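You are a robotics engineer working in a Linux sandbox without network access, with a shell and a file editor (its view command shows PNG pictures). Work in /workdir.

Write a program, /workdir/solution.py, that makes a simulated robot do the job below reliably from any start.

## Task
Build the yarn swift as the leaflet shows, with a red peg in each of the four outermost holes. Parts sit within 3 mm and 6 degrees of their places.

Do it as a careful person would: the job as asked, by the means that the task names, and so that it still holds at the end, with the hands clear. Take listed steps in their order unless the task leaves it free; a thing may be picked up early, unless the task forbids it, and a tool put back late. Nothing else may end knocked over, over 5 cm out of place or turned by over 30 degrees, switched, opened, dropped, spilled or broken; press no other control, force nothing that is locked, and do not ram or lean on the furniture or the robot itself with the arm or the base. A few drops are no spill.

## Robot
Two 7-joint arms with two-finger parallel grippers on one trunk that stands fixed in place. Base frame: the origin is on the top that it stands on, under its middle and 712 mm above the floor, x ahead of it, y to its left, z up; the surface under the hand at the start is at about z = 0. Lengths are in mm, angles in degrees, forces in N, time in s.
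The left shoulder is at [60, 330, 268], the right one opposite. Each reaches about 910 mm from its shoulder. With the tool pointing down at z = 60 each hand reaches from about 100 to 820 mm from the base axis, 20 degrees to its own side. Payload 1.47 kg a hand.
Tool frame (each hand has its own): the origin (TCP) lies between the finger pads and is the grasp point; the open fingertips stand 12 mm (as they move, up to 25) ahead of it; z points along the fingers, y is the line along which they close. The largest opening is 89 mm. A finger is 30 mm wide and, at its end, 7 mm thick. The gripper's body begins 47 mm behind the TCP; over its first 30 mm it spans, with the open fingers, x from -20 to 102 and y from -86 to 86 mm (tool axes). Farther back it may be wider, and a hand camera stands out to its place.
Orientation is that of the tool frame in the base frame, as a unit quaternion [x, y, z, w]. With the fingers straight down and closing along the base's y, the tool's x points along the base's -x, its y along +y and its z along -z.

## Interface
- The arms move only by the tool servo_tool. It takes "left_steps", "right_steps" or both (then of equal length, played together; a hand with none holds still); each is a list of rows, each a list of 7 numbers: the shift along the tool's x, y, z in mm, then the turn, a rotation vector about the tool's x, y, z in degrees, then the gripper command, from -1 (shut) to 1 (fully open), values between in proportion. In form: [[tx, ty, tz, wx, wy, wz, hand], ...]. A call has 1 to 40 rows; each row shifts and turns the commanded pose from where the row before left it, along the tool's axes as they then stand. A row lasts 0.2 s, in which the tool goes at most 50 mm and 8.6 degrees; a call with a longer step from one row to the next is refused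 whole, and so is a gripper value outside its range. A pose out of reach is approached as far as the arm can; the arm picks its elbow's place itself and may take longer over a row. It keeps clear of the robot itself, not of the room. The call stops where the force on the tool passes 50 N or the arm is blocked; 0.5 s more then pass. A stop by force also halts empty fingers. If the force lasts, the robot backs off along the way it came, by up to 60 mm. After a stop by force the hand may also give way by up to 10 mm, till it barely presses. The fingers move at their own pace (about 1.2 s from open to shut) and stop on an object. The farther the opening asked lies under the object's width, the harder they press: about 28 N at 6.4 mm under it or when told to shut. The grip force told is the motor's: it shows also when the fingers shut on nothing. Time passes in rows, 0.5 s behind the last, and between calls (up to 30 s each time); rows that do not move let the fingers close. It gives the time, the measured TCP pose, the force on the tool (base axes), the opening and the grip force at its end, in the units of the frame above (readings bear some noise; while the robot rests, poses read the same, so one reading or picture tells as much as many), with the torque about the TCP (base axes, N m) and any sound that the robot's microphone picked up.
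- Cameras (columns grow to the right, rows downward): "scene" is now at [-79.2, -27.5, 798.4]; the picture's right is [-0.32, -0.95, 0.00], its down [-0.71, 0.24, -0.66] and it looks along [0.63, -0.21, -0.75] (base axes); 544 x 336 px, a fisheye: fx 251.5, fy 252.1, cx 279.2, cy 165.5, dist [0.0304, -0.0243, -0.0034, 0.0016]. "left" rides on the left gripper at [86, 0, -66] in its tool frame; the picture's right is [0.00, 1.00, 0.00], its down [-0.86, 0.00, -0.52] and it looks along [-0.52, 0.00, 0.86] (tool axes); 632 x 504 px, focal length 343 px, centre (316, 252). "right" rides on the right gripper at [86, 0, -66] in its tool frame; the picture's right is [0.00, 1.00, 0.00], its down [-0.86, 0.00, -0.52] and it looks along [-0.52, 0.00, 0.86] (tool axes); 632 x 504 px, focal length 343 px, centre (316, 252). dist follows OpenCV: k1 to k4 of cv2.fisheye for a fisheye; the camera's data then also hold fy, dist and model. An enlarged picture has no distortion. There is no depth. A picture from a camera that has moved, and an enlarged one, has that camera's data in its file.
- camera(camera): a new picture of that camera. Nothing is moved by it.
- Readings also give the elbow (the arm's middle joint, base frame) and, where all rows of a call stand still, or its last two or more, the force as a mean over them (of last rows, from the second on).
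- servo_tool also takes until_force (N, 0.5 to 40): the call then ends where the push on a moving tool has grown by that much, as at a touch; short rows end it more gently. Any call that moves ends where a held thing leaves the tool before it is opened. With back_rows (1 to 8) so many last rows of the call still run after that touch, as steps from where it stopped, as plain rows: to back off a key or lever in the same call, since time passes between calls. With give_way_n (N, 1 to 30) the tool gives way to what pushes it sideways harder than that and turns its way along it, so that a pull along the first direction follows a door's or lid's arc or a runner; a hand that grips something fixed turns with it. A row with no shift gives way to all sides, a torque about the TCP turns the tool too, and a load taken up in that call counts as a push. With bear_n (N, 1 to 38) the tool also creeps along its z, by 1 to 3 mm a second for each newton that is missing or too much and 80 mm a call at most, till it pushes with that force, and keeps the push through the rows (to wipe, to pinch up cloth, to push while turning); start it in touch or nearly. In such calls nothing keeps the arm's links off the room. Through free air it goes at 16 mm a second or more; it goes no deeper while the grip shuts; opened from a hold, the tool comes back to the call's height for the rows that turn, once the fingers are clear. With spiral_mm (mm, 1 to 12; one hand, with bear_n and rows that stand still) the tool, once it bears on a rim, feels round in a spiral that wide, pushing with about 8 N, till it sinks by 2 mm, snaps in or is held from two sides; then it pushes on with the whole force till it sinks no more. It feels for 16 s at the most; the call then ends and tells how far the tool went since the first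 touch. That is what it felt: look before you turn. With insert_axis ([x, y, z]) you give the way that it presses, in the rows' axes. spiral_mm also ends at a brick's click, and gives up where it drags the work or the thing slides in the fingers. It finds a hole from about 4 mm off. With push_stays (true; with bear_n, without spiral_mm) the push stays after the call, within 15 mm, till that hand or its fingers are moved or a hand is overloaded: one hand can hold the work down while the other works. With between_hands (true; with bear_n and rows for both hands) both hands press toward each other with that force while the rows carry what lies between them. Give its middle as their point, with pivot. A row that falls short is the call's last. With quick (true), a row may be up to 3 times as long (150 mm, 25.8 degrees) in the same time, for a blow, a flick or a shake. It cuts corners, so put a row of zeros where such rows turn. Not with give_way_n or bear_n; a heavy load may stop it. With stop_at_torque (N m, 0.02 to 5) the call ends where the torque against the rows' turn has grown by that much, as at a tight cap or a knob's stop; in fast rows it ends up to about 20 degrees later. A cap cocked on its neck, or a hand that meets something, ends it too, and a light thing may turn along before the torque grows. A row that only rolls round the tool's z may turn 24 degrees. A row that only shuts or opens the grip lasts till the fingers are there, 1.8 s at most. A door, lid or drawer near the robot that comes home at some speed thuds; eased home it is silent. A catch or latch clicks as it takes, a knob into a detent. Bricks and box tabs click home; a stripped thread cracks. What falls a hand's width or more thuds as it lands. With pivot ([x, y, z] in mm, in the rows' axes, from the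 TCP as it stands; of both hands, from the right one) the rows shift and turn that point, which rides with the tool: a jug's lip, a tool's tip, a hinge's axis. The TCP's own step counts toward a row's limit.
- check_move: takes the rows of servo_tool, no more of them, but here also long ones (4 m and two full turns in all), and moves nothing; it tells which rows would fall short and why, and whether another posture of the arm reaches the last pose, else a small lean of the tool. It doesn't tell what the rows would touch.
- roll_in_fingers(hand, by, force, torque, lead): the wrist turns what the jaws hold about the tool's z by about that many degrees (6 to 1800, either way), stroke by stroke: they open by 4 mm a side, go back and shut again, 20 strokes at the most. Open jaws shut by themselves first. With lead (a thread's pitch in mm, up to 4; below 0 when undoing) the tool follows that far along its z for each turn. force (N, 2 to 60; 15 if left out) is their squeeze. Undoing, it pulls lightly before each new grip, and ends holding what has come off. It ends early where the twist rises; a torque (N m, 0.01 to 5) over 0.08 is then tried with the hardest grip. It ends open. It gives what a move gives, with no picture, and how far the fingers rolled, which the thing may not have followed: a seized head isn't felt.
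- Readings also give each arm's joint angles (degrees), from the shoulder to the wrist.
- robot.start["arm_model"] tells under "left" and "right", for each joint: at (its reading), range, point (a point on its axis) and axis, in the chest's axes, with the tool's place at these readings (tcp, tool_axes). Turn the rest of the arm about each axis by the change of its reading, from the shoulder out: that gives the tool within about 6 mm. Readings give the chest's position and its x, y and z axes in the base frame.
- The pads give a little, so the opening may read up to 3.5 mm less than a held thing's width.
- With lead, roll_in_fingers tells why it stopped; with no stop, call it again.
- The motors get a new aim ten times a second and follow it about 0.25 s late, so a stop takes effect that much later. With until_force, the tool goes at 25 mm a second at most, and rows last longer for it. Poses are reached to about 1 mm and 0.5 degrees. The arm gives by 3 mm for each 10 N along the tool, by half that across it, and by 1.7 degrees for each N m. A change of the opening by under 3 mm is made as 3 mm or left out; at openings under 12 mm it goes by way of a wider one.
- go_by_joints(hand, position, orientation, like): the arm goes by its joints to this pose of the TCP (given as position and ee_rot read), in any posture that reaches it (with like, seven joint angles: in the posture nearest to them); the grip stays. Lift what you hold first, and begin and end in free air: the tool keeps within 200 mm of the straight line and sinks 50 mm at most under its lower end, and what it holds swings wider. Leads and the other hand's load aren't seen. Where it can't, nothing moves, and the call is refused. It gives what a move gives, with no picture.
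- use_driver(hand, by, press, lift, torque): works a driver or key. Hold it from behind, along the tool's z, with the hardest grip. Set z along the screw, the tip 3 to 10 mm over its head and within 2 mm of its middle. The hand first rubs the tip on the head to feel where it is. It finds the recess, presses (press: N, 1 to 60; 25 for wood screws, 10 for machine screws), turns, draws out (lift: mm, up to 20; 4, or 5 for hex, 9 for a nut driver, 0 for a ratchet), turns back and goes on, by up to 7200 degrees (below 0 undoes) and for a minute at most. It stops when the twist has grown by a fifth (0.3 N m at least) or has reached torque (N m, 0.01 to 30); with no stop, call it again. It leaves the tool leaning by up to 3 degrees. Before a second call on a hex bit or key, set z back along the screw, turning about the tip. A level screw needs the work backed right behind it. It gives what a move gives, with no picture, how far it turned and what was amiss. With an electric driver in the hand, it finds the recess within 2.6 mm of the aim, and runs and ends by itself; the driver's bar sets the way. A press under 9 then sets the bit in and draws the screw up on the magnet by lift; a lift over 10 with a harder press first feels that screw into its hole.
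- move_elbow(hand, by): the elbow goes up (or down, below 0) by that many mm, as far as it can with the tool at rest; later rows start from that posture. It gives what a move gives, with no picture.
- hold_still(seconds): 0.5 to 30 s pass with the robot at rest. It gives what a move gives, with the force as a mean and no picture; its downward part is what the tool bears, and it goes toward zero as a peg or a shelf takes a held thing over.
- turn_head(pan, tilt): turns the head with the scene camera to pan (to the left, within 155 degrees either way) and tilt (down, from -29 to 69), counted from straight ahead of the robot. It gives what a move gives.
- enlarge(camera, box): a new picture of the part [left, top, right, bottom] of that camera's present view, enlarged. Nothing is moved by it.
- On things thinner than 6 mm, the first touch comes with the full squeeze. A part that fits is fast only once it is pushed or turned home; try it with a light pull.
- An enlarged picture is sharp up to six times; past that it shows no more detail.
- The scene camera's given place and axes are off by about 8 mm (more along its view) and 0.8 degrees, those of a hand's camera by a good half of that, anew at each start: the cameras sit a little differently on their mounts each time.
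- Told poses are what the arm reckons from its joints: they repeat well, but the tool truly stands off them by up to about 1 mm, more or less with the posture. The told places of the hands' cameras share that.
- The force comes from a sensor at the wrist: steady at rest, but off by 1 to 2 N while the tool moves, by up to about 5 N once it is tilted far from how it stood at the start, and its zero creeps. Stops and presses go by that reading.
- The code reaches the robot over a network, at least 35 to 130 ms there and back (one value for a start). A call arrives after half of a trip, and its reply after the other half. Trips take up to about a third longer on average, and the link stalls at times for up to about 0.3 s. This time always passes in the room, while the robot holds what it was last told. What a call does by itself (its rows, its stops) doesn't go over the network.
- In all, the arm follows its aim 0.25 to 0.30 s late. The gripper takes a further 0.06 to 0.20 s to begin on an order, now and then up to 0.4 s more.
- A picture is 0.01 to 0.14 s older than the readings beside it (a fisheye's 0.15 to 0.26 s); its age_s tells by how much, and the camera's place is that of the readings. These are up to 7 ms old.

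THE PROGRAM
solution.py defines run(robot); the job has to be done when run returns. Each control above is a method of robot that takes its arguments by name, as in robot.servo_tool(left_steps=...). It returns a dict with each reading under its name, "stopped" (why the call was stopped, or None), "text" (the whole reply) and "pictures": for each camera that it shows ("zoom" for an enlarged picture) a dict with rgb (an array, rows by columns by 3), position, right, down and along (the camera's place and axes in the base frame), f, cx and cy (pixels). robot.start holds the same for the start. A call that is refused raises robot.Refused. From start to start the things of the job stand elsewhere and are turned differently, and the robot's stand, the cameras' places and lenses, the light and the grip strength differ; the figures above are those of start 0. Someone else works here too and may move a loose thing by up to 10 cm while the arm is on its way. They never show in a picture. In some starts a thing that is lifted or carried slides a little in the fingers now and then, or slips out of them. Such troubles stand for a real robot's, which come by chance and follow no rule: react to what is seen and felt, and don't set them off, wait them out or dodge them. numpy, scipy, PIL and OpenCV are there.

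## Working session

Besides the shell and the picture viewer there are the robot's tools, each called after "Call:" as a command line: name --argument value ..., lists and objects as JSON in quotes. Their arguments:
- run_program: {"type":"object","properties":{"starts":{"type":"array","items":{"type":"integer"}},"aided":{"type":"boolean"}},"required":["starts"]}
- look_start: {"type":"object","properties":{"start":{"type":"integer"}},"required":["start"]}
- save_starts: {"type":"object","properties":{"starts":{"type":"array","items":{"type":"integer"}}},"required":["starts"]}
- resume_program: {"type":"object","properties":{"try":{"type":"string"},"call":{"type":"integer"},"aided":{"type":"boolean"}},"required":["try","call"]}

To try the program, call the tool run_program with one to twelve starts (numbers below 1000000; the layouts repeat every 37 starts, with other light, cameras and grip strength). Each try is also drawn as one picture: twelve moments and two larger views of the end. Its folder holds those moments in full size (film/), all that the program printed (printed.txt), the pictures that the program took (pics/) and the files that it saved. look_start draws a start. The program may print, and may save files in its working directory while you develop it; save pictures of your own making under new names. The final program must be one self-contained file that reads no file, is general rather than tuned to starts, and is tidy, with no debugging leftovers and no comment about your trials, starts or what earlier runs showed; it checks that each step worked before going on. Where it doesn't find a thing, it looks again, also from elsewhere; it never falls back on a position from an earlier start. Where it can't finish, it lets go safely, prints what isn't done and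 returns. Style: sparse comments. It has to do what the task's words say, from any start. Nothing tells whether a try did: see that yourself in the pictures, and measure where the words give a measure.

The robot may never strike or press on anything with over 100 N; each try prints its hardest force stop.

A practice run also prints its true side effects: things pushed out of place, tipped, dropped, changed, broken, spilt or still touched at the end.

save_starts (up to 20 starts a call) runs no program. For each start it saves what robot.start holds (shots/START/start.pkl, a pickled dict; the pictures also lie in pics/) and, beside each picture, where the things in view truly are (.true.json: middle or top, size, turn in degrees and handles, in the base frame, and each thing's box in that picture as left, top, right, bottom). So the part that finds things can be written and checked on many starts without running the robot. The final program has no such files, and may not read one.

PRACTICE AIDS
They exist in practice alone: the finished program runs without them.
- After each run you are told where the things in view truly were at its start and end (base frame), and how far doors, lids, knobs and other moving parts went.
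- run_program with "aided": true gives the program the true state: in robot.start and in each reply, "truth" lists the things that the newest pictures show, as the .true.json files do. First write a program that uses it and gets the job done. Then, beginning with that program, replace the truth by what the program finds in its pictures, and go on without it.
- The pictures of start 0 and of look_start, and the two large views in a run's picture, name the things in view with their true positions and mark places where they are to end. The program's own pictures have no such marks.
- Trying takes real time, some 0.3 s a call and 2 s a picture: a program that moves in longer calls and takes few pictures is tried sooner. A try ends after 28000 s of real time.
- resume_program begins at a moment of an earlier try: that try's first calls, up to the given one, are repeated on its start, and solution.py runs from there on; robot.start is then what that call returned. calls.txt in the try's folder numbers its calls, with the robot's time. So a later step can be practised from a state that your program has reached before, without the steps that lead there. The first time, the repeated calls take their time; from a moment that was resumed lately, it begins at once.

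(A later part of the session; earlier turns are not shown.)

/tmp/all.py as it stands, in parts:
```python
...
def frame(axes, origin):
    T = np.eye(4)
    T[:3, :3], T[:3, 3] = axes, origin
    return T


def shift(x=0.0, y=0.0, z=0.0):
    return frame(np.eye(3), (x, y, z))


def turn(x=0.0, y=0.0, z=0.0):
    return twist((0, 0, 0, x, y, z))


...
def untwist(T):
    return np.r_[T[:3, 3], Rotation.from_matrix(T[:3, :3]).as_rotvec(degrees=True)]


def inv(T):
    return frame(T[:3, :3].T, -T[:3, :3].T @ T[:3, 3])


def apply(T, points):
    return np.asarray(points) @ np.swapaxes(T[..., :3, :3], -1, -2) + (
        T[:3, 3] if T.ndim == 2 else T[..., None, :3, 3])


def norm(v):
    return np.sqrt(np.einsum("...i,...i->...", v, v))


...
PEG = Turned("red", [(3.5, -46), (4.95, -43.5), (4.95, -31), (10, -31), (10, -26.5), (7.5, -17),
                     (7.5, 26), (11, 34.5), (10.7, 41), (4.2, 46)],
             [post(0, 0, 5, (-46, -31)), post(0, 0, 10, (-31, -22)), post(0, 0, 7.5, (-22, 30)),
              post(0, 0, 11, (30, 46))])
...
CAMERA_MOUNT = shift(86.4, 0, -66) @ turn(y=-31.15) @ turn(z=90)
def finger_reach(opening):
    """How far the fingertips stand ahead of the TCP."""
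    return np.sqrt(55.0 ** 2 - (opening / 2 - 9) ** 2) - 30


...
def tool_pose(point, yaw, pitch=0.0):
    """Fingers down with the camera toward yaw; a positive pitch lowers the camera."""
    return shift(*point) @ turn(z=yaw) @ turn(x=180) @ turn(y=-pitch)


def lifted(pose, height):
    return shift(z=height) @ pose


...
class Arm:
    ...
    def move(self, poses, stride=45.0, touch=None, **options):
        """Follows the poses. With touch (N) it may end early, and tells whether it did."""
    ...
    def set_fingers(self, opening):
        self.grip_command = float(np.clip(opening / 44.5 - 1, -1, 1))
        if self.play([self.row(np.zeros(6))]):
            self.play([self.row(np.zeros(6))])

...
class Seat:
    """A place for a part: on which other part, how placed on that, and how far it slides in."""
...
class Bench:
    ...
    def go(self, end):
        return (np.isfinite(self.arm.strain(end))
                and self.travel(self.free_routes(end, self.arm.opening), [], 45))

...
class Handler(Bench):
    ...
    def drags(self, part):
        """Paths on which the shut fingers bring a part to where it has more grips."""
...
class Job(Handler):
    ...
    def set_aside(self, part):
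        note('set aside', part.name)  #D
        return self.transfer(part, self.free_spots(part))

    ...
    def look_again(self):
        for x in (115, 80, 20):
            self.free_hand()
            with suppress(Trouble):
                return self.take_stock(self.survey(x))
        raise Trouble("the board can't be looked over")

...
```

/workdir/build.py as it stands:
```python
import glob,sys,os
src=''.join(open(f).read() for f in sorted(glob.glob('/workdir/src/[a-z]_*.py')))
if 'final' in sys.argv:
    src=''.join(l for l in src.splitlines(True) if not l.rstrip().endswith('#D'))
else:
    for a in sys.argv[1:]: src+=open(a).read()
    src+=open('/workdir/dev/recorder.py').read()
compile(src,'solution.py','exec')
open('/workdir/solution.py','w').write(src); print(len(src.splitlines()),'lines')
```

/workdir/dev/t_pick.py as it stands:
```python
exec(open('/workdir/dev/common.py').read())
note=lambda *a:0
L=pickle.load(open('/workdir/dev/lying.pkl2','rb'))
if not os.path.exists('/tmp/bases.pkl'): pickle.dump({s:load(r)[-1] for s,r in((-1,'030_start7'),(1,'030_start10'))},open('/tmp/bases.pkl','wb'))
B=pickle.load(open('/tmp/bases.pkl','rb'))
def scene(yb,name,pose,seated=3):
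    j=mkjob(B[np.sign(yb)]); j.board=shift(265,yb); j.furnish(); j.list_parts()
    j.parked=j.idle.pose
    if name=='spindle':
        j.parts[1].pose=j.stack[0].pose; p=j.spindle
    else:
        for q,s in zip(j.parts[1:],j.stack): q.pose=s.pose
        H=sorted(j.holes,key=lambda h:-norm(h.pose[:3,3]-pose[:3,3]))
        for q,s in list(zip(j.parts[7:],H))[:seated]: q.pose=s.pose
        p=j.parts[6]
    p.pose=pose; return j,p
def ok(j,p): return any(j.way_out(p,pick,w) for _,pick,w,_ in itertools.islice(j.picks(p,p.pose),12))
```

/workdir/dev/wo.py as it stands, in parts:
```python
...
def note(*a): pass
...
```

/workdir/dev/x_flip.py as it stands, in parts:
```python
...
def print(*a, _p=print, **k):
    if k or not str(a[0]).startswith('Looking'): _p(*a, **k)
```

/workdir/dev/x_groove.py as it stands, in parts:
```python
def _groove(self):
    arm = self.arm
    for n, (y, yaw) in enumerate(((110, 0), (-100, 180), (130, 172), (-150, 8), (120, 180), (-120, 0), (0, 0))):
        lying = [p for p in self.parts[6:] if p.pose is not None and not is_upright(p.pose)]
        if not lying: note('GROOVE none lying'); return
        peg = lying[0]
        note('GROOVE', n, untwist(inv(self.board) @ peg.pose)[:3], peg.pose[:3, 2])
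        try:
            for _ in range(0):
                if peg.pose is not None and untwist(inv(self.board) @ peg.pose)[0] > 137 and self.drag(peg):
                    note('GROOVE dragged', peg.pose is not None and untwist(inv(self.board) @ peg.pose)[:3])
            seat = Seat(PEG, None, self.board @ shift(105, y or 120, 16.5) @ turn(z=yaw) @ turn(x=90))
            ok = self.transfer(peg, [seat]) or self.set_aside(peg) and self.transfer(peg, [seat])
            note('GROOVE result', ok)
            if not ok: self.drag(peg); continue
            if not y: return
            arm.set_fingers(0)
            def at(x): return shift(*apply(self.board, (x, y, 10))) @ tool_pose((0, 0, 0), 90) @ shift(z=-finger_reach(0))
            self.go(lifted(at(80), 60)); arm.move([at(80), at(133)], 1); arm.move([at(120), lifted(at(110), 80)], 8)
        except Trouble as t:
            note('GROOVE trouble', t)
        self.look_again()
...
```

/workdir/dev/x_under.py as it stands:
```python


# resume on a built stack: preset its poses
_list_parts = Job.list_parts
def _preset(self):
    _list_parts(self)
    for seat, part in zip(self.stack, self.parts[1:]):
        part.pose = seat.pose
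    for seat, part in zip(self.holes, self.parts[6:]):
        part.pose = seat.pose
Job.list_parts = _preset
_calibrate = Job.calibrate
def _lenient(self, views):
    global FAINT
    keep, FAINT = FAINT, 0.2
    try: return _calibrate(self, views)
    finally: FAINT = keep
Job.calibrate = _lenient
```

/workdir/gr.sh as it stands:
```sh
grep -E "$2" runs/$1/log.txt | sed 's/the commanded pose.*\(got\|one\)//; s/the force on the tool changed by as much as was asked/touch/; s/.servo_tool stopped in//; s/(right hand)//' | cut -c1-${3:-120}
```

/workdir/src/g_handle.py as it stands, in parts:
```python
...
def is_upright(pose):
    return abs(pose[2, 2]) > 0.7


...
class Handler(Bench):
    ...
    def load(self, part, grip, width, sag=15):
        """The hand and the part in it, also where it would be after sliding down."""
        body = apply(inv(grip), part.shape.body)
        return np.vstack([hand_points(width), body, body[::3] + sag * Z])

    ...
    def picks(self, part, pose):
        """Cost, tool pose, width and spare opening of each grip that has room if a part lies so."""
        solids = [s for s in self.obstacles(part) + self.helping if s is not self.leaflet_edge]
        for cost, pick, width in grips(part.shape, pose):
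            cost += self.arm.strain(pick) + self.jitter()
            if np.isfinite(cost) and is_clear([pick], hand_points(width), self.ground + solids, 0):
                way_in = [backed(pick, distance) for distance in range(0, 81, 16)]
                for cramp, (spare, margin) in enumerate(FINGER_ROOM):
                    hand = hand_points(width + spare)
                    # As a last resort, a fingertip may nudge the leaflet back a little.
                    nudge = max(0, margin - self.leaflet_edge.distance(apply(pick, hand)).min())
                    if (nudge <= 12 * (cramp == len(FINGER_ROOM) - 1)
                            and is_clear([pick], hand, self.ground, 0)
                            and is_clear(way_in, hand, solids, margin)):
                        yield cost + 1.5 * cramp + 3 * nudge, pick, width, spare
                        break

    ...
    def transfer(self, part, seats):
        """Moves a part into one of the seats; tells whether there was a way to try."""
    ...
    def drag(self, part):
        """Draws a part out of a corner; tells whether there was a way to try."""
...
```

```bash
cd /workdir && sed -i 's/at(133)\], 1)/at(123)], 1)/' dev/x_groove.py && python build.py dev/x_under.py dev/x_groove.py
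```

```text
2137 lines
```

Call:
resume_program --try "067_start143" --call 600 --aided true

```text
start 143: the program ran to its end; ended at 1503 s after 370 calls; force stops 0; side effects: none; picture: runs/076_start143/film.png
truly, at the start (base frame, mm): swift cross foot middle [397.0, 3.0, 18.0], turned -123.0 degrees; swift spindle middle [255.0, -50.0, 50.0], turned -90.0 degrees; swift collar middle [346.0, -403.0, 17.0], turned 3.0 degrees; plain swift arm middle [150.0, -155.0, 15.0], turned -90.0 degrees; teal swift arm middle [153.0, -607.0, 15.0], turned 71.0 degrees; swift peg middle [255.0, -580.0, 53.0], turned -90.0 degrees; swift peg middle [255.0, -665.0, 53.0], turned -90.0 degrees; swift peg middle [345.0, -580.0, 53.0], turned -90.0 degrees; swift peg middle [345.0, -665.0, 53.0], turned -90.0 degrees; jute pouch middle [635.0, -93.0, 310.0], turned -90.0 degrees; sealed crayon case middle [625.0, 136.0, 422.0], turned -90.0 degrees; twine roll middle [623.0, -333.0, 322.0], turned -90.0 degrees; twine roll middle [623.0, -333.0, 246.0], turned -90.0 degrees; yarn swift leaflet middle [510.0, -350.0, 133.0], turned -90.0 degrees; big clear tub middle [623.0, -397.0, 296.0], turned -90.0 degrees; twine roll middle [623.0, -397.0, 322.0], turned -90.0 degrees
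truly, at the end (base frame, mm): swift cross foot middle [285.0, -350.0, 18.0], turned -180.0 degrees; swift spindle middle [286.0, -350.0, 54.0], turned -147.0 degrees; swift collar middle [285.0, -350.0, 41.0], turned 16.0 degrees; plain swift arm middle [287.0, 66.0, 9.0], turned -180.0 degrees; teal swift arm middle [287.0, -766.0, 9.0], turned 180.0 degrees; swift peg middle [383.0, -230.0, 17.0], turned 1.0 degrees; swift peg middle [255.0, -666.0, 53.0], turned -90.0 degrees; swift peg middle [345.0, -580.0, 53.0], turned -61.0 degrees; swift peg middle [256.0, -581.0, 53.0], turned -93.0 degrees; coloured pencil middle [610.0, -701.0, 308.0], turned -133.0 degrees; coloured pencil middle [610.0, -721.0, 308.0], turned -146.0 degrees; coloured pencil middle [617.0, -671.0, 307.0], turned 117.0 degrees; coloured pencil middle [616.0, -728.0, 307.0], turned -155.0 degrees; paper towel roll middle [590.0, 433.0, 302.0], turned 90.0 degrees; coloured pencil middle [623.0, -714.0, 305.0], turned 143.0 degrees; jute pouch middle [635.0, -692.0, 310.0], turned -90.0 degrees
truly, parts that move: left socket flap turns from 0 (shut) to 95 (open) degrees: -0 at the start, -0 to -0 on the way, -0 at the end
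Not done: plain arm, teal arm, peg, peg, peg, peg.
```

```bash
cd /workdir && ./gr.sh 076_start143 "GROOVE|servo|no way|CRASH|drag|shut|\] plan" 90
```

```text
[28 913] GROOVE 0 [ 139.3 -112.3   16.6] [0. 1. 0.]
[29 913] plan peg 13.6 0.0 7 [ 0.  0. 30.] [-28.  383.5  37.8 -64.9   4.4  -6.8] [ 23.8 33
[39 941] shut 9.6 9.9 [-0.2  0.1 -0.1  0.1 -0.1  0. ]
[58 971] GROOVE result True
[81 1020] GROOVE 1 [142.8 112.2  16. ] [-0. -1.  0.]
[82 1020] plan peg 19.2 0.0 4 [ 0.  0. 30.] [ 14.  349.2  36.9  75.8  -7.4 -21.8] [-20.  3
[92 1041] shut 14.8 15.0 [-0.1 -1.   0.2 -0.2 -0.2  0. ]
[109 1060]     row 5 : touch;    [367.5, -442.3, 39.8] [-0.9, -0.2, 0.6] 14.8
[116 1065] GROOVE result True
[139 1118] GROOVE 2 [ 142.4 -101.8   16.1] [0. 1. 0.]
[140 1118] plan peg 16.8 0.0 4 [ 0.  0. 30.] [-26.4 380.3  36.9 -64.8   7.2 -13.2] [  11.7
[150 1140] shut 9.6 9.9 [-0.1 -0.   0.3 -0.3  0.3  0.2]
[168 1158] GROOVE result True
[191 1212] GROOVE 3 [142.1 122.6  15.8] [ 0.1  1.  -0. ]
[192 1212] plan peg 15.5 0.0 7 [-13.    7.5  30. ] [  9.4 341.7  37.6  75.6  -4.  -14.5] [
[202 1233] shut 9.6 9.9 [ 0.1 -0.3  0.7  0.1 -0.4  0.1]
[207 1241]     row 28 : the held thing left the tool;  thud  [359.8, -435.1, 142.2] [-0.6,
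[207 1241] GROOVE trouble stopped in row 28 : the held thing left the tool; 
[223 1260] GROOVE 4 [ 109.6 -109.4   16.8] [ 0.6 -0.8  0. ]
[224 1260] plan peg 1.0 0.0 24 [ 0.  0. 30.] [-19.7 316.3  31.7 -34.3  -0.6  -0.9] [ 13.  
[234 1282] shut 19.6 20.0 [ 0.3 -0.5  0.1  0.1  0.1 -0.1]
[252 1300] GROOVE result True
[275 1348] GROOVE 5 [145.4 118.8  15.2] [-0.  1.  0.]
[276 1348] plan peg 24.8 0.0 4 [-13.    7.5  30. ] [  8.5 345.6  34.9  81.5  -2.4 -22.9] [
[286 1369] shut 9.6 9.9 [0.4 0.3 0.4 0.1 0.2 0.2]
[297 1385]     row 5 : touch;    [372.8, -424.0, 38.6] [-0.3, 0.1, 0.6] 9.6
[304 1390] GROOVE result True
[327 1444] GROOVE 6 [ 144.6 -119.    15.4] [-0. -1.  0.]
[328 1444] plan peg 24.6 0.0 4 [-7.5 13.  30. ] [-23.3 370.8  36.4 -67.2   7.2 -21.9] [  1
[338 1464] shut 14.8 15.0 [-0.1 -0.4  0.7  0.   0.1  0. ]
[349 1481]     row 3 : touch;    [373.5, -238.5, 40.8] [-0.4, 0.6, 0.7] 14.8
[355 1485] GROOVE trouble the peg isn't where it was put
```

```bash
cd /workdir; sed -i 's/nudge <= 12 \*/nudge <= 8 */' src/g_handle.py; cat > dev/x_foot.py <<'E'


def _foot(self):
    arm = self.arm
    def where(p): return p.pose is not None and untwist(inv(self.board) @ p.pose)[:3]
    for n, (x, s, yaw) in enumerate(((88, 1, 90), (88, -1, -90))):
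        peg = [p for p in self.parts[6:] if p.pose is not None and not is_upright(p.pose)][0]
        try:
            seat = Seat(PEG, None, self.board @ shift(x, s * 75, 16.5) @ turn(z=yaw) @ turn(x=90))
            ok = self.transfer(peg, [seat]) or self.set_aside(peg) and self.transfer(peg, [seat])
            note('GROOVE placed', ok)
            if ok:
                arm.set_fingers(0)
                def at(y): return shift(*apply(self.board, (x, s * y, 10))) @ tool_pose((0, 0, 0), s * 90) @ shift(z=-finger_reach(0))
                self.go(lifted(at(110), 60)); arm.move([at(110), at(54)], 2); arm.move([at(70), lifted(at(70), 80)], 8)
        except Trouble as t:
            note('GROOVE trouble', t)
        self.look_again()
        for _ in range(3):
            k = len(list(self.picks(peg, peg.pose)))
            note('GROOVE', where(peg), k)
            if k > 20 or not self.drag(peg): break
    collar = self.parts[3]
    self.set_aside(collar)
    for _ in range(2):
        note('GROOVE collar', where(collar)); self.drag(collar)
    note('GROOVE collar', where(collar))
Job.build = _foot
E
python build.py dev/x_under.py dev/x_foot.py
```

```text
2140 lines
```

Call:
resume_program --try "067_start143" --call 600 --aided true

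```text
start 143: the program ran to its end; ended at 1310 s after 244 calls; force stops 1, the hardest at 50 N; side effects: none; picture: runs/077_start143/film.png
truly, at the start (base frame, mm): swift cross foot middle [397.0, 3.0, 18.0], turned -123.0 degrees; swift spindle middle [255.0, -50.0, 50.0], turned -90.0 degrees; swift collar middle [346.0, -403.0, 17.0], turned 3.0 degrees; plain swift arm middle [150.0, -155.0, 15.0], turned -90.0 degrees; teal swift arm middle [153.0, -607.0, 15.0], turned 71.0 degrees; swift peg middle [255.0, -580.0, 53.0], turned -90.0 degrees; swift peg middle [255.0, -665.0, 53.0], turned -90.0 degrees; swift peg middle [345.0, -580.0, 53.0], turned -90.0 degrees; swift peg middle [345.0, -665.0, 53.0], turned -90.0 degrees; jute pouch middle [635.0, -93.0, 310.0], turned -90.0 degrees; sealed crayon case middle [625.0, 136.0, 422.0], turned -90.0 degrees; twine roll middle [623.0, -333.0, 322.0], turned -90.0 degrees; twine roll middle [623.0, -333.0, 246.0], turned -90.0 degrees; yarn swift leaflet middle [510.0, -350.0, 133.0], turned -90.0 degrees; big clear tub middle [623.0, -397.0, 296.0], turned -90.0 degrees; twine roll middle [623.0, -397.0, 322.0], turned -90.0 degrees
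truly, at the end (base frame, mm): swift cross foot middle [285.0, -350.0, 18.0], turned -180.0 degrees; swift spindle middle [285.0, -350.0, 54.0], turned -147.0 degrees; swift collar middle [163.0, -514.0, 17.0], turned -153.0 degrees; plain swift arm middle [287.0, 66.0, 9.0], turned -180.0 degrees; teal swift arm middle [287.0, -766.0, 9.0], turned 180.0 degrees; swift peg middle [332.0, -117.0, 17.0], turned 149.0 degrees; swift peg middle [345.0, -580.0, 53.0], turned -61.0 degrees; swift peg middle [256.0, -581.0, 53.0], turned -93.0 degrees; paper towel roll middle [590.0, 433.0, 302.0], turned 90.0 degrees; jute pouch middle [635.0, -93.0, 310.0], turned -90.0 degrees; sealed crayon case middle [625.0, 136.0, 422.0], turned -90.0 degrees; left socket flap middle [579.0, 400.0, 4.0], turned to -0.0 degrees (shut 0.0, open 95.0); twine roll middle [623.0, -333.0, 322.0], turned -90.0 degrees; twine roll middle [623.0, -333.0, 246.0], turned -90.0 degrees; yarn swift leaflet middle [510.0, -350.0, 133.0], turned -90.0 degrees
truly, parts that move: left socket flap turns from 0 (shut) to 95 (open) degrees: -0 at the start, -0 to -0 on the way, -0 at the end
Not done: collar, plain arm, teal arm, peg, peg, peg, peg.
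```

```bash
cd /workdir && ./gr.sh 077_start143 "GROOVE|servo|no way|CRASH|drag" 100
```

```text
[57 965] GROOVE placed True
[79 1007] GROOVE [87.5 31.1 17.2] 0
[82 1026] drag peg [  3.2 297.5 129.2  37.7  -0.   -0. ] [-0.3 17.3  0.   0.   0.   0. ]
[83 1033]     row 31 : touch;    [357.3, -313.1, 48.2] [-0.6, 0.0, 0.2] 0.0
[98 1054] GROOVE [87.4 35.5 17.1] 0
[101 1065] drag peg [  3.5 297.3 129.1  37.7  -0.   -0. ] [-0.5 24.7  0.   0.   0.   0. ]
[102 1072]     row 30 : touch;    [357.5, -311.5, 48.3] [-0.7, -0.1, 0.5] 0.0
[117 1093] GROOVE [86.6 56.1 17. ] 90
[157 1150]     row 1 : the force on the tool passed its limit at 50 N (the readings are from after t
[158 1150] GROOVE trouble the fingers didn't shut on what they were to take
[174 1171] GROOVE [ 67.3 233.5  16.4] 348
[199 1210]     row 4 : touch;    [155.0, -609.8, 34.1] [-0.8, 0.1, 0.7] 38.8
[206 1214] GROOVE collar [-110.1 -259.5   17.5]
[209 1231] drag collar [-71.4 295.7 137.1 111.4 -27.9 -10.9] [-4.5 29.7  0.   0.   0.   0. ]
[210 1238]     row 31 : touch;    [155.1, -610.9, 54.9] [0.0, -0.4, 1.4] 0.0
[225 1261] GROOVE collar [ -99.4 -193.2   24.8]
[228 1281] drag collar [-63.9 237.8 152.9  63.9 -26.9  13.2] [-2.3 29.9  0.   0.   0.   0. ]
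[229 1288]     row 30 : touch;    [165.1, -544.1, 71.5] [-0.1, 0.6, 1.3] 0.0
[244 1310] GROOVE collar [-101.9 -164.5   17.1]
```

```bash
cd /workdir && awk -F'[][ ]' '$2>=117 && $2<=158' runs/077_start143/log.txt | grep -v "^\[117" | cut -c1-215 | head -30
```

```text
[118 1093] plan peg 5.0 0.0 12 [ 0.  0. 45.] [  7.2 277.3  32.2  -4.4  -0.1  -0.8] [ 37.3 330.   31.9  22.7  -0.4  -0.2] z 97
[123 1108] locate peg [33, 34] 1 0.98 [ 0.2 -0.   0.8  0.1 -1.4  0.1] T [351.0, -294.0, 17.0] 93.0/89 e[ 0.6 -0.6  0.8]
[126 1112] locate peg [33, 34, 35, 36] 1 0.98 [-0.   0.1  0.1  0.  -0.   0. ] T [351.0, -294.0, 17.0] 93.0/89 e[ 0.6 -0.5  0.8]
[128 1116] shut 19.6 20.0 [-0.  -0.2 -0.2  0.3 -0.  -0.1]
[131 1118] locate peg [37, 38] 1 0.95 [-0.3  0.  -0.6 -0.   0.7  0.3] T [352.0, -295.0, 62.0] 93.0/89 e[-0.3  0.2  0.3]
[135 1122] locate peg [39, 40] 1 0.96 [-0.2 -0.2 -0.5 -0.3  0.2  0.1] T [330.0, -117.0, 46.0] 150.0/91 e[-0.1  0.1 -0.2]
[135 1122] align [  0.9   0.2 -25.6] 0.4
[138 1125] locate peg [41, 42] 1 0.94 [ 0.1  0.2  0.4  0.2 -0.1 -0. ] T [331.0, -117.0, 20.0] 151.0/91 e[0.2 0.5 0.7]
[138 1125] align [-0.6 -0.1 -0.3] 0.3
[141 1127] locate peg [43, 44] 1 0.92 [ 0.1 -0.1  0.9  1.3 -0.7 -0.3] T [331.0, -117.0, 17.0] 150.0/89 e[0.2 0.5 0.2]
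[141 1127] lowered False [0.3 0.2 1.4] [-0.8 -0.3  0.3  0.  -1.5 -0.1]
[145 1130] locate peg [45, 46] 1 0.98 [ 5.2 -2.9  0.2  0.4 -0.1 -0.7] T [336.0, -120.0, 16.0] 149.0/89 e[0.4 0.5 1.5]
[147 1131] plan peg 18.9 0.0 12 [ 0.  0. 30.] [  35.4  336.1   40.4 -153.9    8.    18.1] [-17.3 321.6  40.8  17.3   4.5 -14.3] z 115
[152 1142] locate peg [47, 48] 1 0.89 [-0.2 -0.4 -0.6 -1.1  0.6  0.1] T [336.0, -120.0, 16.0] 149.0/89 e[0.2 0.1 0.9]
[155 1145] locate peg [47, 48, 49, 50] 1 0.90 [-0.1  0.1 -0.2  0.  -0.  -0. ] T [336.0, -120.0, 16.0] 149.0/89 e[0.1 0.2 0.6]
[157 1150]    .servo_tool stopped in row 1 (right hand): the force on the tool passed its limit at 50 N (the readings are from after the stop); the commanded pose is now the measured one   [336.9, -133.7, 43.9] [1.9
[158 1150] GROOVE trouble the fingers didn't shut on what they were to take
```

```bash
cd /workdir && cp -r src src_bak14; diff src_bak10/g_handle.py src_bak11/g_handle.py; cat > dev/relz.py <<'E'
exec(open('/workdir/dev/common.py').read())
import json
for run in sys.argv[1:]:
    rows=[]
    for d in sorted(glob.glob(f'/workdir/runs/{run}_start*')):
        T=[]
        fs=glob.glob(d+'/pics/*_right.json')+glob.glob(d+'/pics/*_left.json')
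        for f in sorted(fs,key=lambda f:int(os.path.basename(f).split('_')[0])):
            j=json.load(open(f)); T.append((frame(np.column_stack([j[k] for k in('right','down','along')]),j['position'])@inv(CAMERA_MOUNT))[:3,3])
        z=[a[2] for a,b in zip(T,T[1:]) if abs(b[2]-a[2]-60)<3 and norm((b-a)[:2])<4 and 128<a[2]<142]
        if len(z)>=4: rows.append('%s:%+.1f'%(d.split('start')[1],z[0]-z[1]))
    print(run,' '.join(rows))
E
python dev/relz.py 040 044 048 049 055 056 057 058 067
```

```text
205c205,206
<         least = max(ENOUGH, unmoved - 0.02)
---
>         # The spindle mirrors what is near it, so only a clearly better fit means that it moved.
>         least = max(ENOUGH, unmoved + (0.07 if part.shape is SPINDLE else -0.02))
250c251
<             if seat.base and part.shape in (COLLAR, PLAIN_ARM, TEAL_ARM):
---
>             if seat.base and part.shape in THREADED:
403c404
<         if seat.base and part.shape not in (CROSS_FOOT, PEG):
---
>         if seat.base and part.shape in THREADED:
040 52:-4.4 53:+3.9 54:-3.3 55:+0.4 56:-1.0 57:+1.6 58:-1.0 60:-1.1 61:+2.2 62:+0.2 63:+0.5 64:-3.7
044 65:-3.4 66:-0.9 68:-0.2 69:-1.9 71:-0.3 72:+0.4 73:+0.1 74:+2.5 75:-0.9 76:-0.1 84:+1.5
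048 70:-1.0 78:-0.1 79:+1.6 81:+1.4 82:-0.6 83:-3.3 85:+0.8 86:+2.1 87:+1.0 88:-0.1
049 100:+1.6 89:+1.1 90:-0.9 91:-0.7 92:+3.6 93:-1.2 94:-0.3 95:-0.8 96:+1.7 97:-4.4 98:-2.2 99:+0.5
055 101:-1.1 102:+0.3 103:+3.2 104:-0.0 105:-2.8 106:+3.5 107:-0.3 108:+4.5 109:+0.9 110:+0.8 111:+1.1 112:-0.7
056 113:+4.1 114:-0.9 115:-0.5 116:+0.2 117:-0.7 118:-0.7 119:-1.0 120:-1.3 121:-0.8 122:-0.9 123:+3.5 124:-1.2
057 107:-0.7 113:-0.6 60:+3.8 83:-0.6
058 125:+0.1 126:+4.3 127:+0.7 128:+0.4 129:-0.2 130:+0.6 131:-0.4 132:-1.1 133:+0.0 134:+0.0 135:-0.8 136:+0.2
067 137:-0.6 138:+4.4 139:+0.7 140:+4.1 141:+1.9 142:-0.1 143:+1.3 144:-3.5 145:-0.2 146:+2.7 147:-0.1 148:-1.4
```

```bash
cd /workdir; grep -h "find peg" runs/048_start80/log.txt | cut -c1-110 | awk '!s[$7 $8]++' | head; cat > /tmp/t.py <<'E'
exec(open('/workdir/dev/t_pick.py').read())
print(len(L),[type(x) for x in L[0]])
C=collections.Counter()
for e in L:
    yb=[x for x in e if isinstance(x,(int,float,np.floating))][0]; name=[x for x in e if isinstance(x,str) and x in('peg','spindle')]; P=[x for x in e if isinstance(x,np.ndarray) and x.shape==(4,4)][-1]
    if not name: continue
    j,p=scene(yb,name[0],P); r='direct'
    if not ok(j,p):
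        for q in j.parts[4:]:
            if q is not p: q.pose=None
        r='uncover' if ok(j,p) else 'drag' if next(j.drags(p),None) else 'NONE'
        print(name[0],round(yb),P[:3,3].round(),P[:3,2],r)
    C[name[0],r]+=1
print(C)
E
python /tmp/t.py
```

```text
[217 306] find peg 14 0.80 T [400.0, -491.0, 16.0] -5.0/89 e[0.4 0.6 0.2]
[236 372] find peg 16 0.78 T [388.0, -490.0, 16.0] -2.0/89 e[0.8 0.4 0.4]
[305 460] find peg 8 0.85 T [170.0, -576.0, 17.0] 5.0/89 e[-0.  -0.1 -0.9]
55 [<class 'str'>, <class 'int'>, <class 'str'>, <class 'numpy.ndarray'>]
peg 249 [409. 228.  15.] [-0.01  1.    0.03] uncover
peg 249 [342. 160.  16.] [ 0.75 -0.66  0.01] uncover
peg -353 [ 375. -289.   16.] [ 0.95 -0.33 -0.03] uncover
peg -345 [ 379. -284.   16.] [-0.35 -0.96  0.  ] uncover
peg -345 [ 401. -245.   16.] [ 0.14 -0.99  0.01] uncover
peg -300 [ 328. -361.   25.] [-0.12 -0.97 -0.21] uncover
peg -300 [ 408. -310.   15.] [-0.01 -1.    0.02] uncover
peg -345 [ 387. -290.   18.] [-0.61 -0.79  0.04] uncover
Counter({('peg', 'direct'): 46, ('peg', 'uncover'): 8, ('spindle', 'direct'): 1})
```

```bash
cd /workdir && python - <<'E'
import cv2
im=cv2.imread('runs/048_start80/film.png'); cv2.imwrite('/tmp/m.png',im[600:,:])
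E
python - <<'E'
import json,glob
for s in (1,):
    seen={}
    for f in glob.glob(f'/workdir/shots/*/**/*.true.json',recursive=True):
        j=json.load(open(f)); T=j if isinstance(j,list) else j.get('things',j)
        b=[t for t in T if 'project board' in t['name']]
        if not b: continue
        yb=b[0]['centre'][1]
        for t in T:
            if 'swift' in t['name'] and 'leaflet' not in t['name'] or 'pencil' in t['name'] or 'twine' in t['name']: continue
            c=t.get('centre') or t.get('top')
            seen[(t['name'],round((c[1]-yb)/30))]=(c[0],c[1]-yb,c[2],t.get('size'))
    for k,v in sorted(seen.items(),key=lambda kv:kv[1][1]): print(k[0],v)
E
```

```text
(no output)
```

View /tmp/m.png

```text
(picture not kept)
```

```bash
cd /workdir; python - <<'E'
import cv2,numpy as np
P='runs/067_start141/pics/%d_zoom.png'
ims=[]
for n in (299,303,307,343,348,443,446,450,453):
    im=cv2.imread(P%n); h,w=im.shape[:2]; c=cv2.resize(im[int(h*.17):int(h*.57),int(w*.33):int(w*.67)],(300,330)); cv2.putText(c,str(n),(3,15),0,.5,(0,255,255)); ims.append(c)
ims.append(0*ims[0])
cv2.imwrite('/tmp/m.png',np.vstack([np.hstack(ims[:5]),np.hstack(ims[5:])]))
E
cat dev/t_127.py | head -40
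```

```text
def run(robot):
    import os
    rng = np.random.default_rng(int.from_bytes(os.urandom(4), 'big'))
    r = robot.hold_still(seconds=0.5)
    arm = Arm(robot, 'right', dict(r)); arm.grip_command = -1
    home = arm.pose.copy(); out = unit(np.array([-1., -1, 0]))
    def zig(start, end):
        drops = arm.pose[2, 3] - home[2, 3] - np.linspace(start, end, max(5, int(abs(end - start) / 0.3)))
        left = np.arange(len(drops))[::-1]
        sways = np.minimum(1.6, 0.35 * left) * (-1) ** left
        return arm.move([shift(*s * out - d * UP) @ arm.pose for s, d in zip(sways, drops)], 1.5, touch=5)
    def state():
        T = robot.camera(camera='scene')['truth']
        far = [t for t in T if t['name'] == 'swift peg' and t['centre'][0] > 200 and t['centre'][1] > -520]
        teal = [t for t in T if t['name'] == 'teal swift arm'][0]
        return (int(far[0]['centre'][2]) if far else 0), '%d,%d/%d/%d' % (*teal['centre'][:2], teal['yaw'], teal['tilt'])
    log = []
    for k in range(6):
        zig(-2.2, -10.2); a = state()
        zig(-10.2, -3.2); b = state()
        log.append('%d %s > %d' % (*a, b[0]))
        if min(a[0], b[0]) < 90: break
        arm.move([lifted(home, 5), shift(*rng.normal(0, .25, 2)) @ home], 4, touch=8)
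    print(' | '.join(log))
```

View /tmp/m.png

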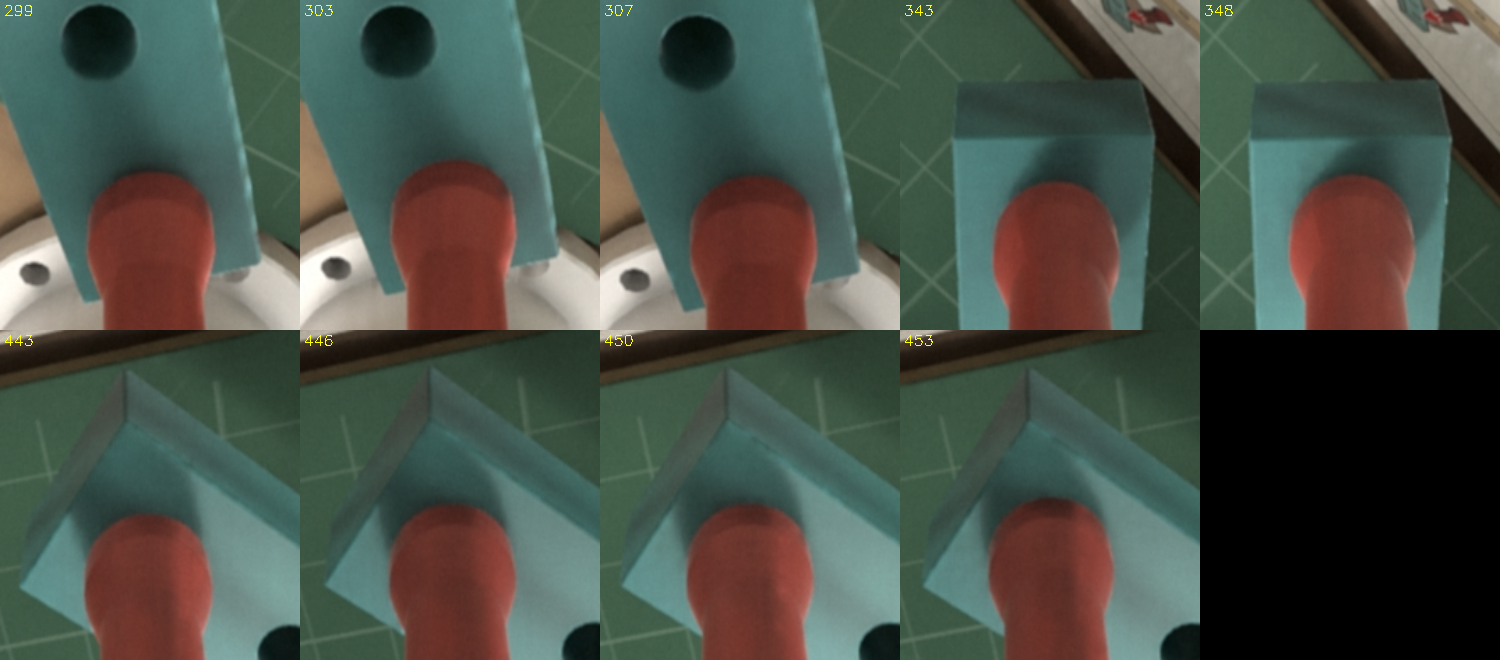

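```bash
cd /workdir && ls src && wc -l src/*.py && cat src/h_job.py
```

```text
a_geometry.py
b_shapes.py
c_vision.py
d_search.py
e_arm.py
f_bench.py
g_handle.py
h_job.py
z_run.py
  133 src/a_geometry.py
  170 src/b_shapes.py
  176 src/c_vision.py
  173 src/d_search.py
  201 src/e_arm.py
  444 src/f_bench.py
  540 src/g_handle.py
  185 src/h_job.py
   14 src/z_run.py
 2036 total


# ---------------------------------------------------------------- the job

class Job(Handler):
    def open_seats(self):
        """The seats that are to be filled next.

        The teal arm gets both its pegs first. A lone peg would tip an end that rests low.
        """
        done, pegs = self.steps_done(), self.stands[0].pose[:3, 3]
        if done < len(self.stack):
            return [self.stack[done]]
        holes = [hole for hole in self.holes if not self.is_filled(hole)]
        holes = [hole for hole in holes if hole.base is holes[-1].base]
        firm = [hole for hole in holes if hole.base.pose[2, 0] * hole.offset[0, 3] > -TEAL_ROCK / 2]
        return sorted(firm or holes, key=lambda hole: -norm(hole.pose[:3, 3] - pegs))

    def room_for(self, seat):
        """The space that has to be free for a seat; for a bar, down to the mat."""
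        pose = seat.pose if seat.base is self.foot or self.steps_done() > 3 else (
            self.stack[3].pose @ seat.offset)
        l, w, h = seat.shape.half
        return box((-l, l), (-w, w), (-h + 8 if seat.shape.is_round else -60, 100)).moved(pose)

    def free_stands(self, part):
        return [stand for stand in self.stands if stand.shape is part.shape
                and not any(stand.is_near(other) for other in self.parts if other is not self.held)]

    def free_spots(self, part):
        """Seats where a part can lie out of the way with the same side up, the best first."""
        shape, up = part.shape, part.pose[2, :3]
        if shape in PINS and is_upright(part.pose):
            return self.free_stands(part)
        if shape.is_round:
            rest = turn(y=0 if is_upright(part.pose) else 90)
        else:
            rest = turn(x=90 * round(heading(up[::-1]) / 90))
        body = apply(rest, shape.body)
        places = np.array([shift(x, y) @ turn(z=yaw) for x in range(-110, 111, 22)
                           for y in range(-520, 521, 26) for yaw in range(0, 360, 30)])
        points = apply(places, body[::len(body) // 50 | 1])
        over_mat = (np.abs(points[..., :2]) < (150, 390)).all(-1).mean(1)
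        places[:, 2, 3] = MAT_TOP * (over_mat > 0) - body[:, 2].min()
        poses = self.board @ places @ rest
        points = apply(poses, shape.body[::len(body) // 50 | 1])
        taken = self.obstacles(part) + [self.room_for(seat) for seat in self.stack]
        room = np.min([solid.distance(points).min(1) for solid in taken], 0)
        reach = norm(poses[:, :3, 3] - self.arm.base)
        scores = (np.minimum(room, 70 if shape.is_round else 45)
                  - norm(poses[:, :3, 3] - part.centre) / 25
                  - np.maximum(0, np.maximum(240 - reach, reach - 600)) / 2)
        scores[(room < 10) | (over_mat > 0) & (over_mat < 0.8)] = -np.inf
        spots = []
        while len(spots) < 16 and np.isfinite(scores.max()):
            best = scores.argmax()
            spots.append(Seat(shape, None, poses[best]))
            scores[norm(points - points[best]).max(1) < 50] = -np.inf
        return spots

    def set_aside(self, part):
        note('set aside', part.name)  #D
        return self.transfer(part, self.free_spots(part))

    def clear_round(self, solids, margin, but):
        """Sets aside a loose part that lies within the margin of the solids, if there is one."""
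        return any(self.set_aside(other) for other in self.loose_parts()
                   if other is not but and other.pose is not None
                   and not self.is_mounted(other)
                   and not is_clear([other.pose], other.shape.body, solids, margin))

    def uncover(self, part):
        """Takes off the pegs and the arms to get at a part that was seen under them before."""
        def is_under(pose):
            room = [self.room_for(seat) for seat in self.stack[3:]]
            return pose[2, 3] < 48 and not is_clear([pose], part.shape.body, room, 90)

        bars = self.built_parts()[4:6]
        seen = any(shape is part.shape and is_under(pose) for shape, pose in self.false_finds)
        if not (bars and seen and self.undoings < 2 and (part.pose is None or is_under(part.pose))):
            return False
        print(f"Taking the arms off again to get at a {part.name}")
        self.undoings += 1
        self.most_built, self.setbacks, self.false_finds = 0, 0, []
        if all(map(self.set_aside, sum(sorted(map(self.pegs_in, bars), key=len), []))):
            while bars and self.set_aside(bars.pop()):
                self.take_stock(self.survey())
                if part.pose is not None and (self.set_aside(part) or self.drag(part)):
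                    break
        return True

    def hunt(self, part):
        """Looks for a part from other sides, and beyond the ends of the board."""
        for x, spin, span in ((115, None, 600), (-10, 75, 450), (-10, -75, 450), (115, None, 250)):
            self.take_stock(self.survey(x, spin, span))
            if part.pose is not None:
                return True
        return False

    def fill(self, seats):
        """Does one thing toward filling one of the seats; tells whether there was any to do."""
        def urgency(part):
            return (part.pose is None, not any(seat.is_near(part) for seat in seats),
                    any(stand.is_near(part) for stand in self.stands))

        self.ease_shoulder()
        wanted = [part for part in self.loose_parts() if part.shape is seats[0].shape]
        for part in sorted(wanted, key=urgency):
            note('=====', part.name)  #D
            if part.pose is None:
                return self.hunt(part) or self.uncover(part)
            room = [self.room_for(seats[0])]
            if (self.clear_round(room, 4, part)
                    or self.transfer(part, seats)
                    or self.turn_over(part) and (self.transfer(part, seats) or self.set_aside(part))
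                    or self.clear_round(part.solids, 40, part)
                    or self.clear_round(room, 30, part)
                    or self.set_aside(part)
                    or self.drag(part)
                    or self.uncover(part)):
                return True
            if not self.doubt(part.shape, part.pose):
                self.forget(part)
                return True
        return False

    def set_down(self):
        """Puts the held part back in a stand or on a free spot."""
        self.close_look(None, apply(self.arm.pose, self.in_hand[:3, 3]))
        part, grip = self.held, inv(self.in_hand)
        for _, seat in sorted(self.puts(grip, self.free_spots(part)), key=lambda put: put[0])[:60]:
            if self.has_room(part, seat, grip, self.width) and self.carry(seat):
                return self.insert(seat)

    def free_hand(self):
        """Lets go of whatever is held, gently, and takes the hand up."""
        arm = self.arm
        with suppress(Trouble):
            self.dismiss_helper()
        with suppress(Trouble):
            if self.is_holding():
                self.set_down()
        with suppress(Trouble):
            if self.is_holding():
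                arm.move([lifted(arm.pose, 25 - arm.pose[2, 3])], stride=4, touch=3)
        self.held = None
        if arm.grip_command == -1:
            arm.set_fingers(arm.opening + 12)
        for _ in range(2):
            with suppress(Trouble):
                arm.move([lifted(arm.pose, max(0, 220 - arm.pose[2, 3]))], stride=20)
                arm.raise_elbow()
                return

    def look_again(self):
        for x in (115, 80, 20):
            self.free_hand()
            with suppress(Trouble):
                return self.take_stock(self.survey(x))
        raise Trouble("the board can't be looked over")

    def build(self):
        """Works until a fresh look shows all seats filled, or nothing more can be tried."""
        fresh = True
        while True:
            seats = self.open_seats()
            self.setbacks += 1
            if len(self.built_parts()) > self.most_built:
                self.most_built, self.setbacks = len(self.built_parts()), 0
            if self.setbacks > 24:
                raise Trouble("too many attempts have failed")
            try:
                if seats and self.fill(seats):
                    fresh = False
                    continue
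                if fresh:
                    return
            except Trouble as trouble:
                print(f"Looking again: {trouble}")
                note('TROUBLE', trouble)  #D
            self.look_again()
            fresh = True

    def undone(self):
        return [part.name for part in self.loose_parts()] if self.parts else ["all parts"]
```

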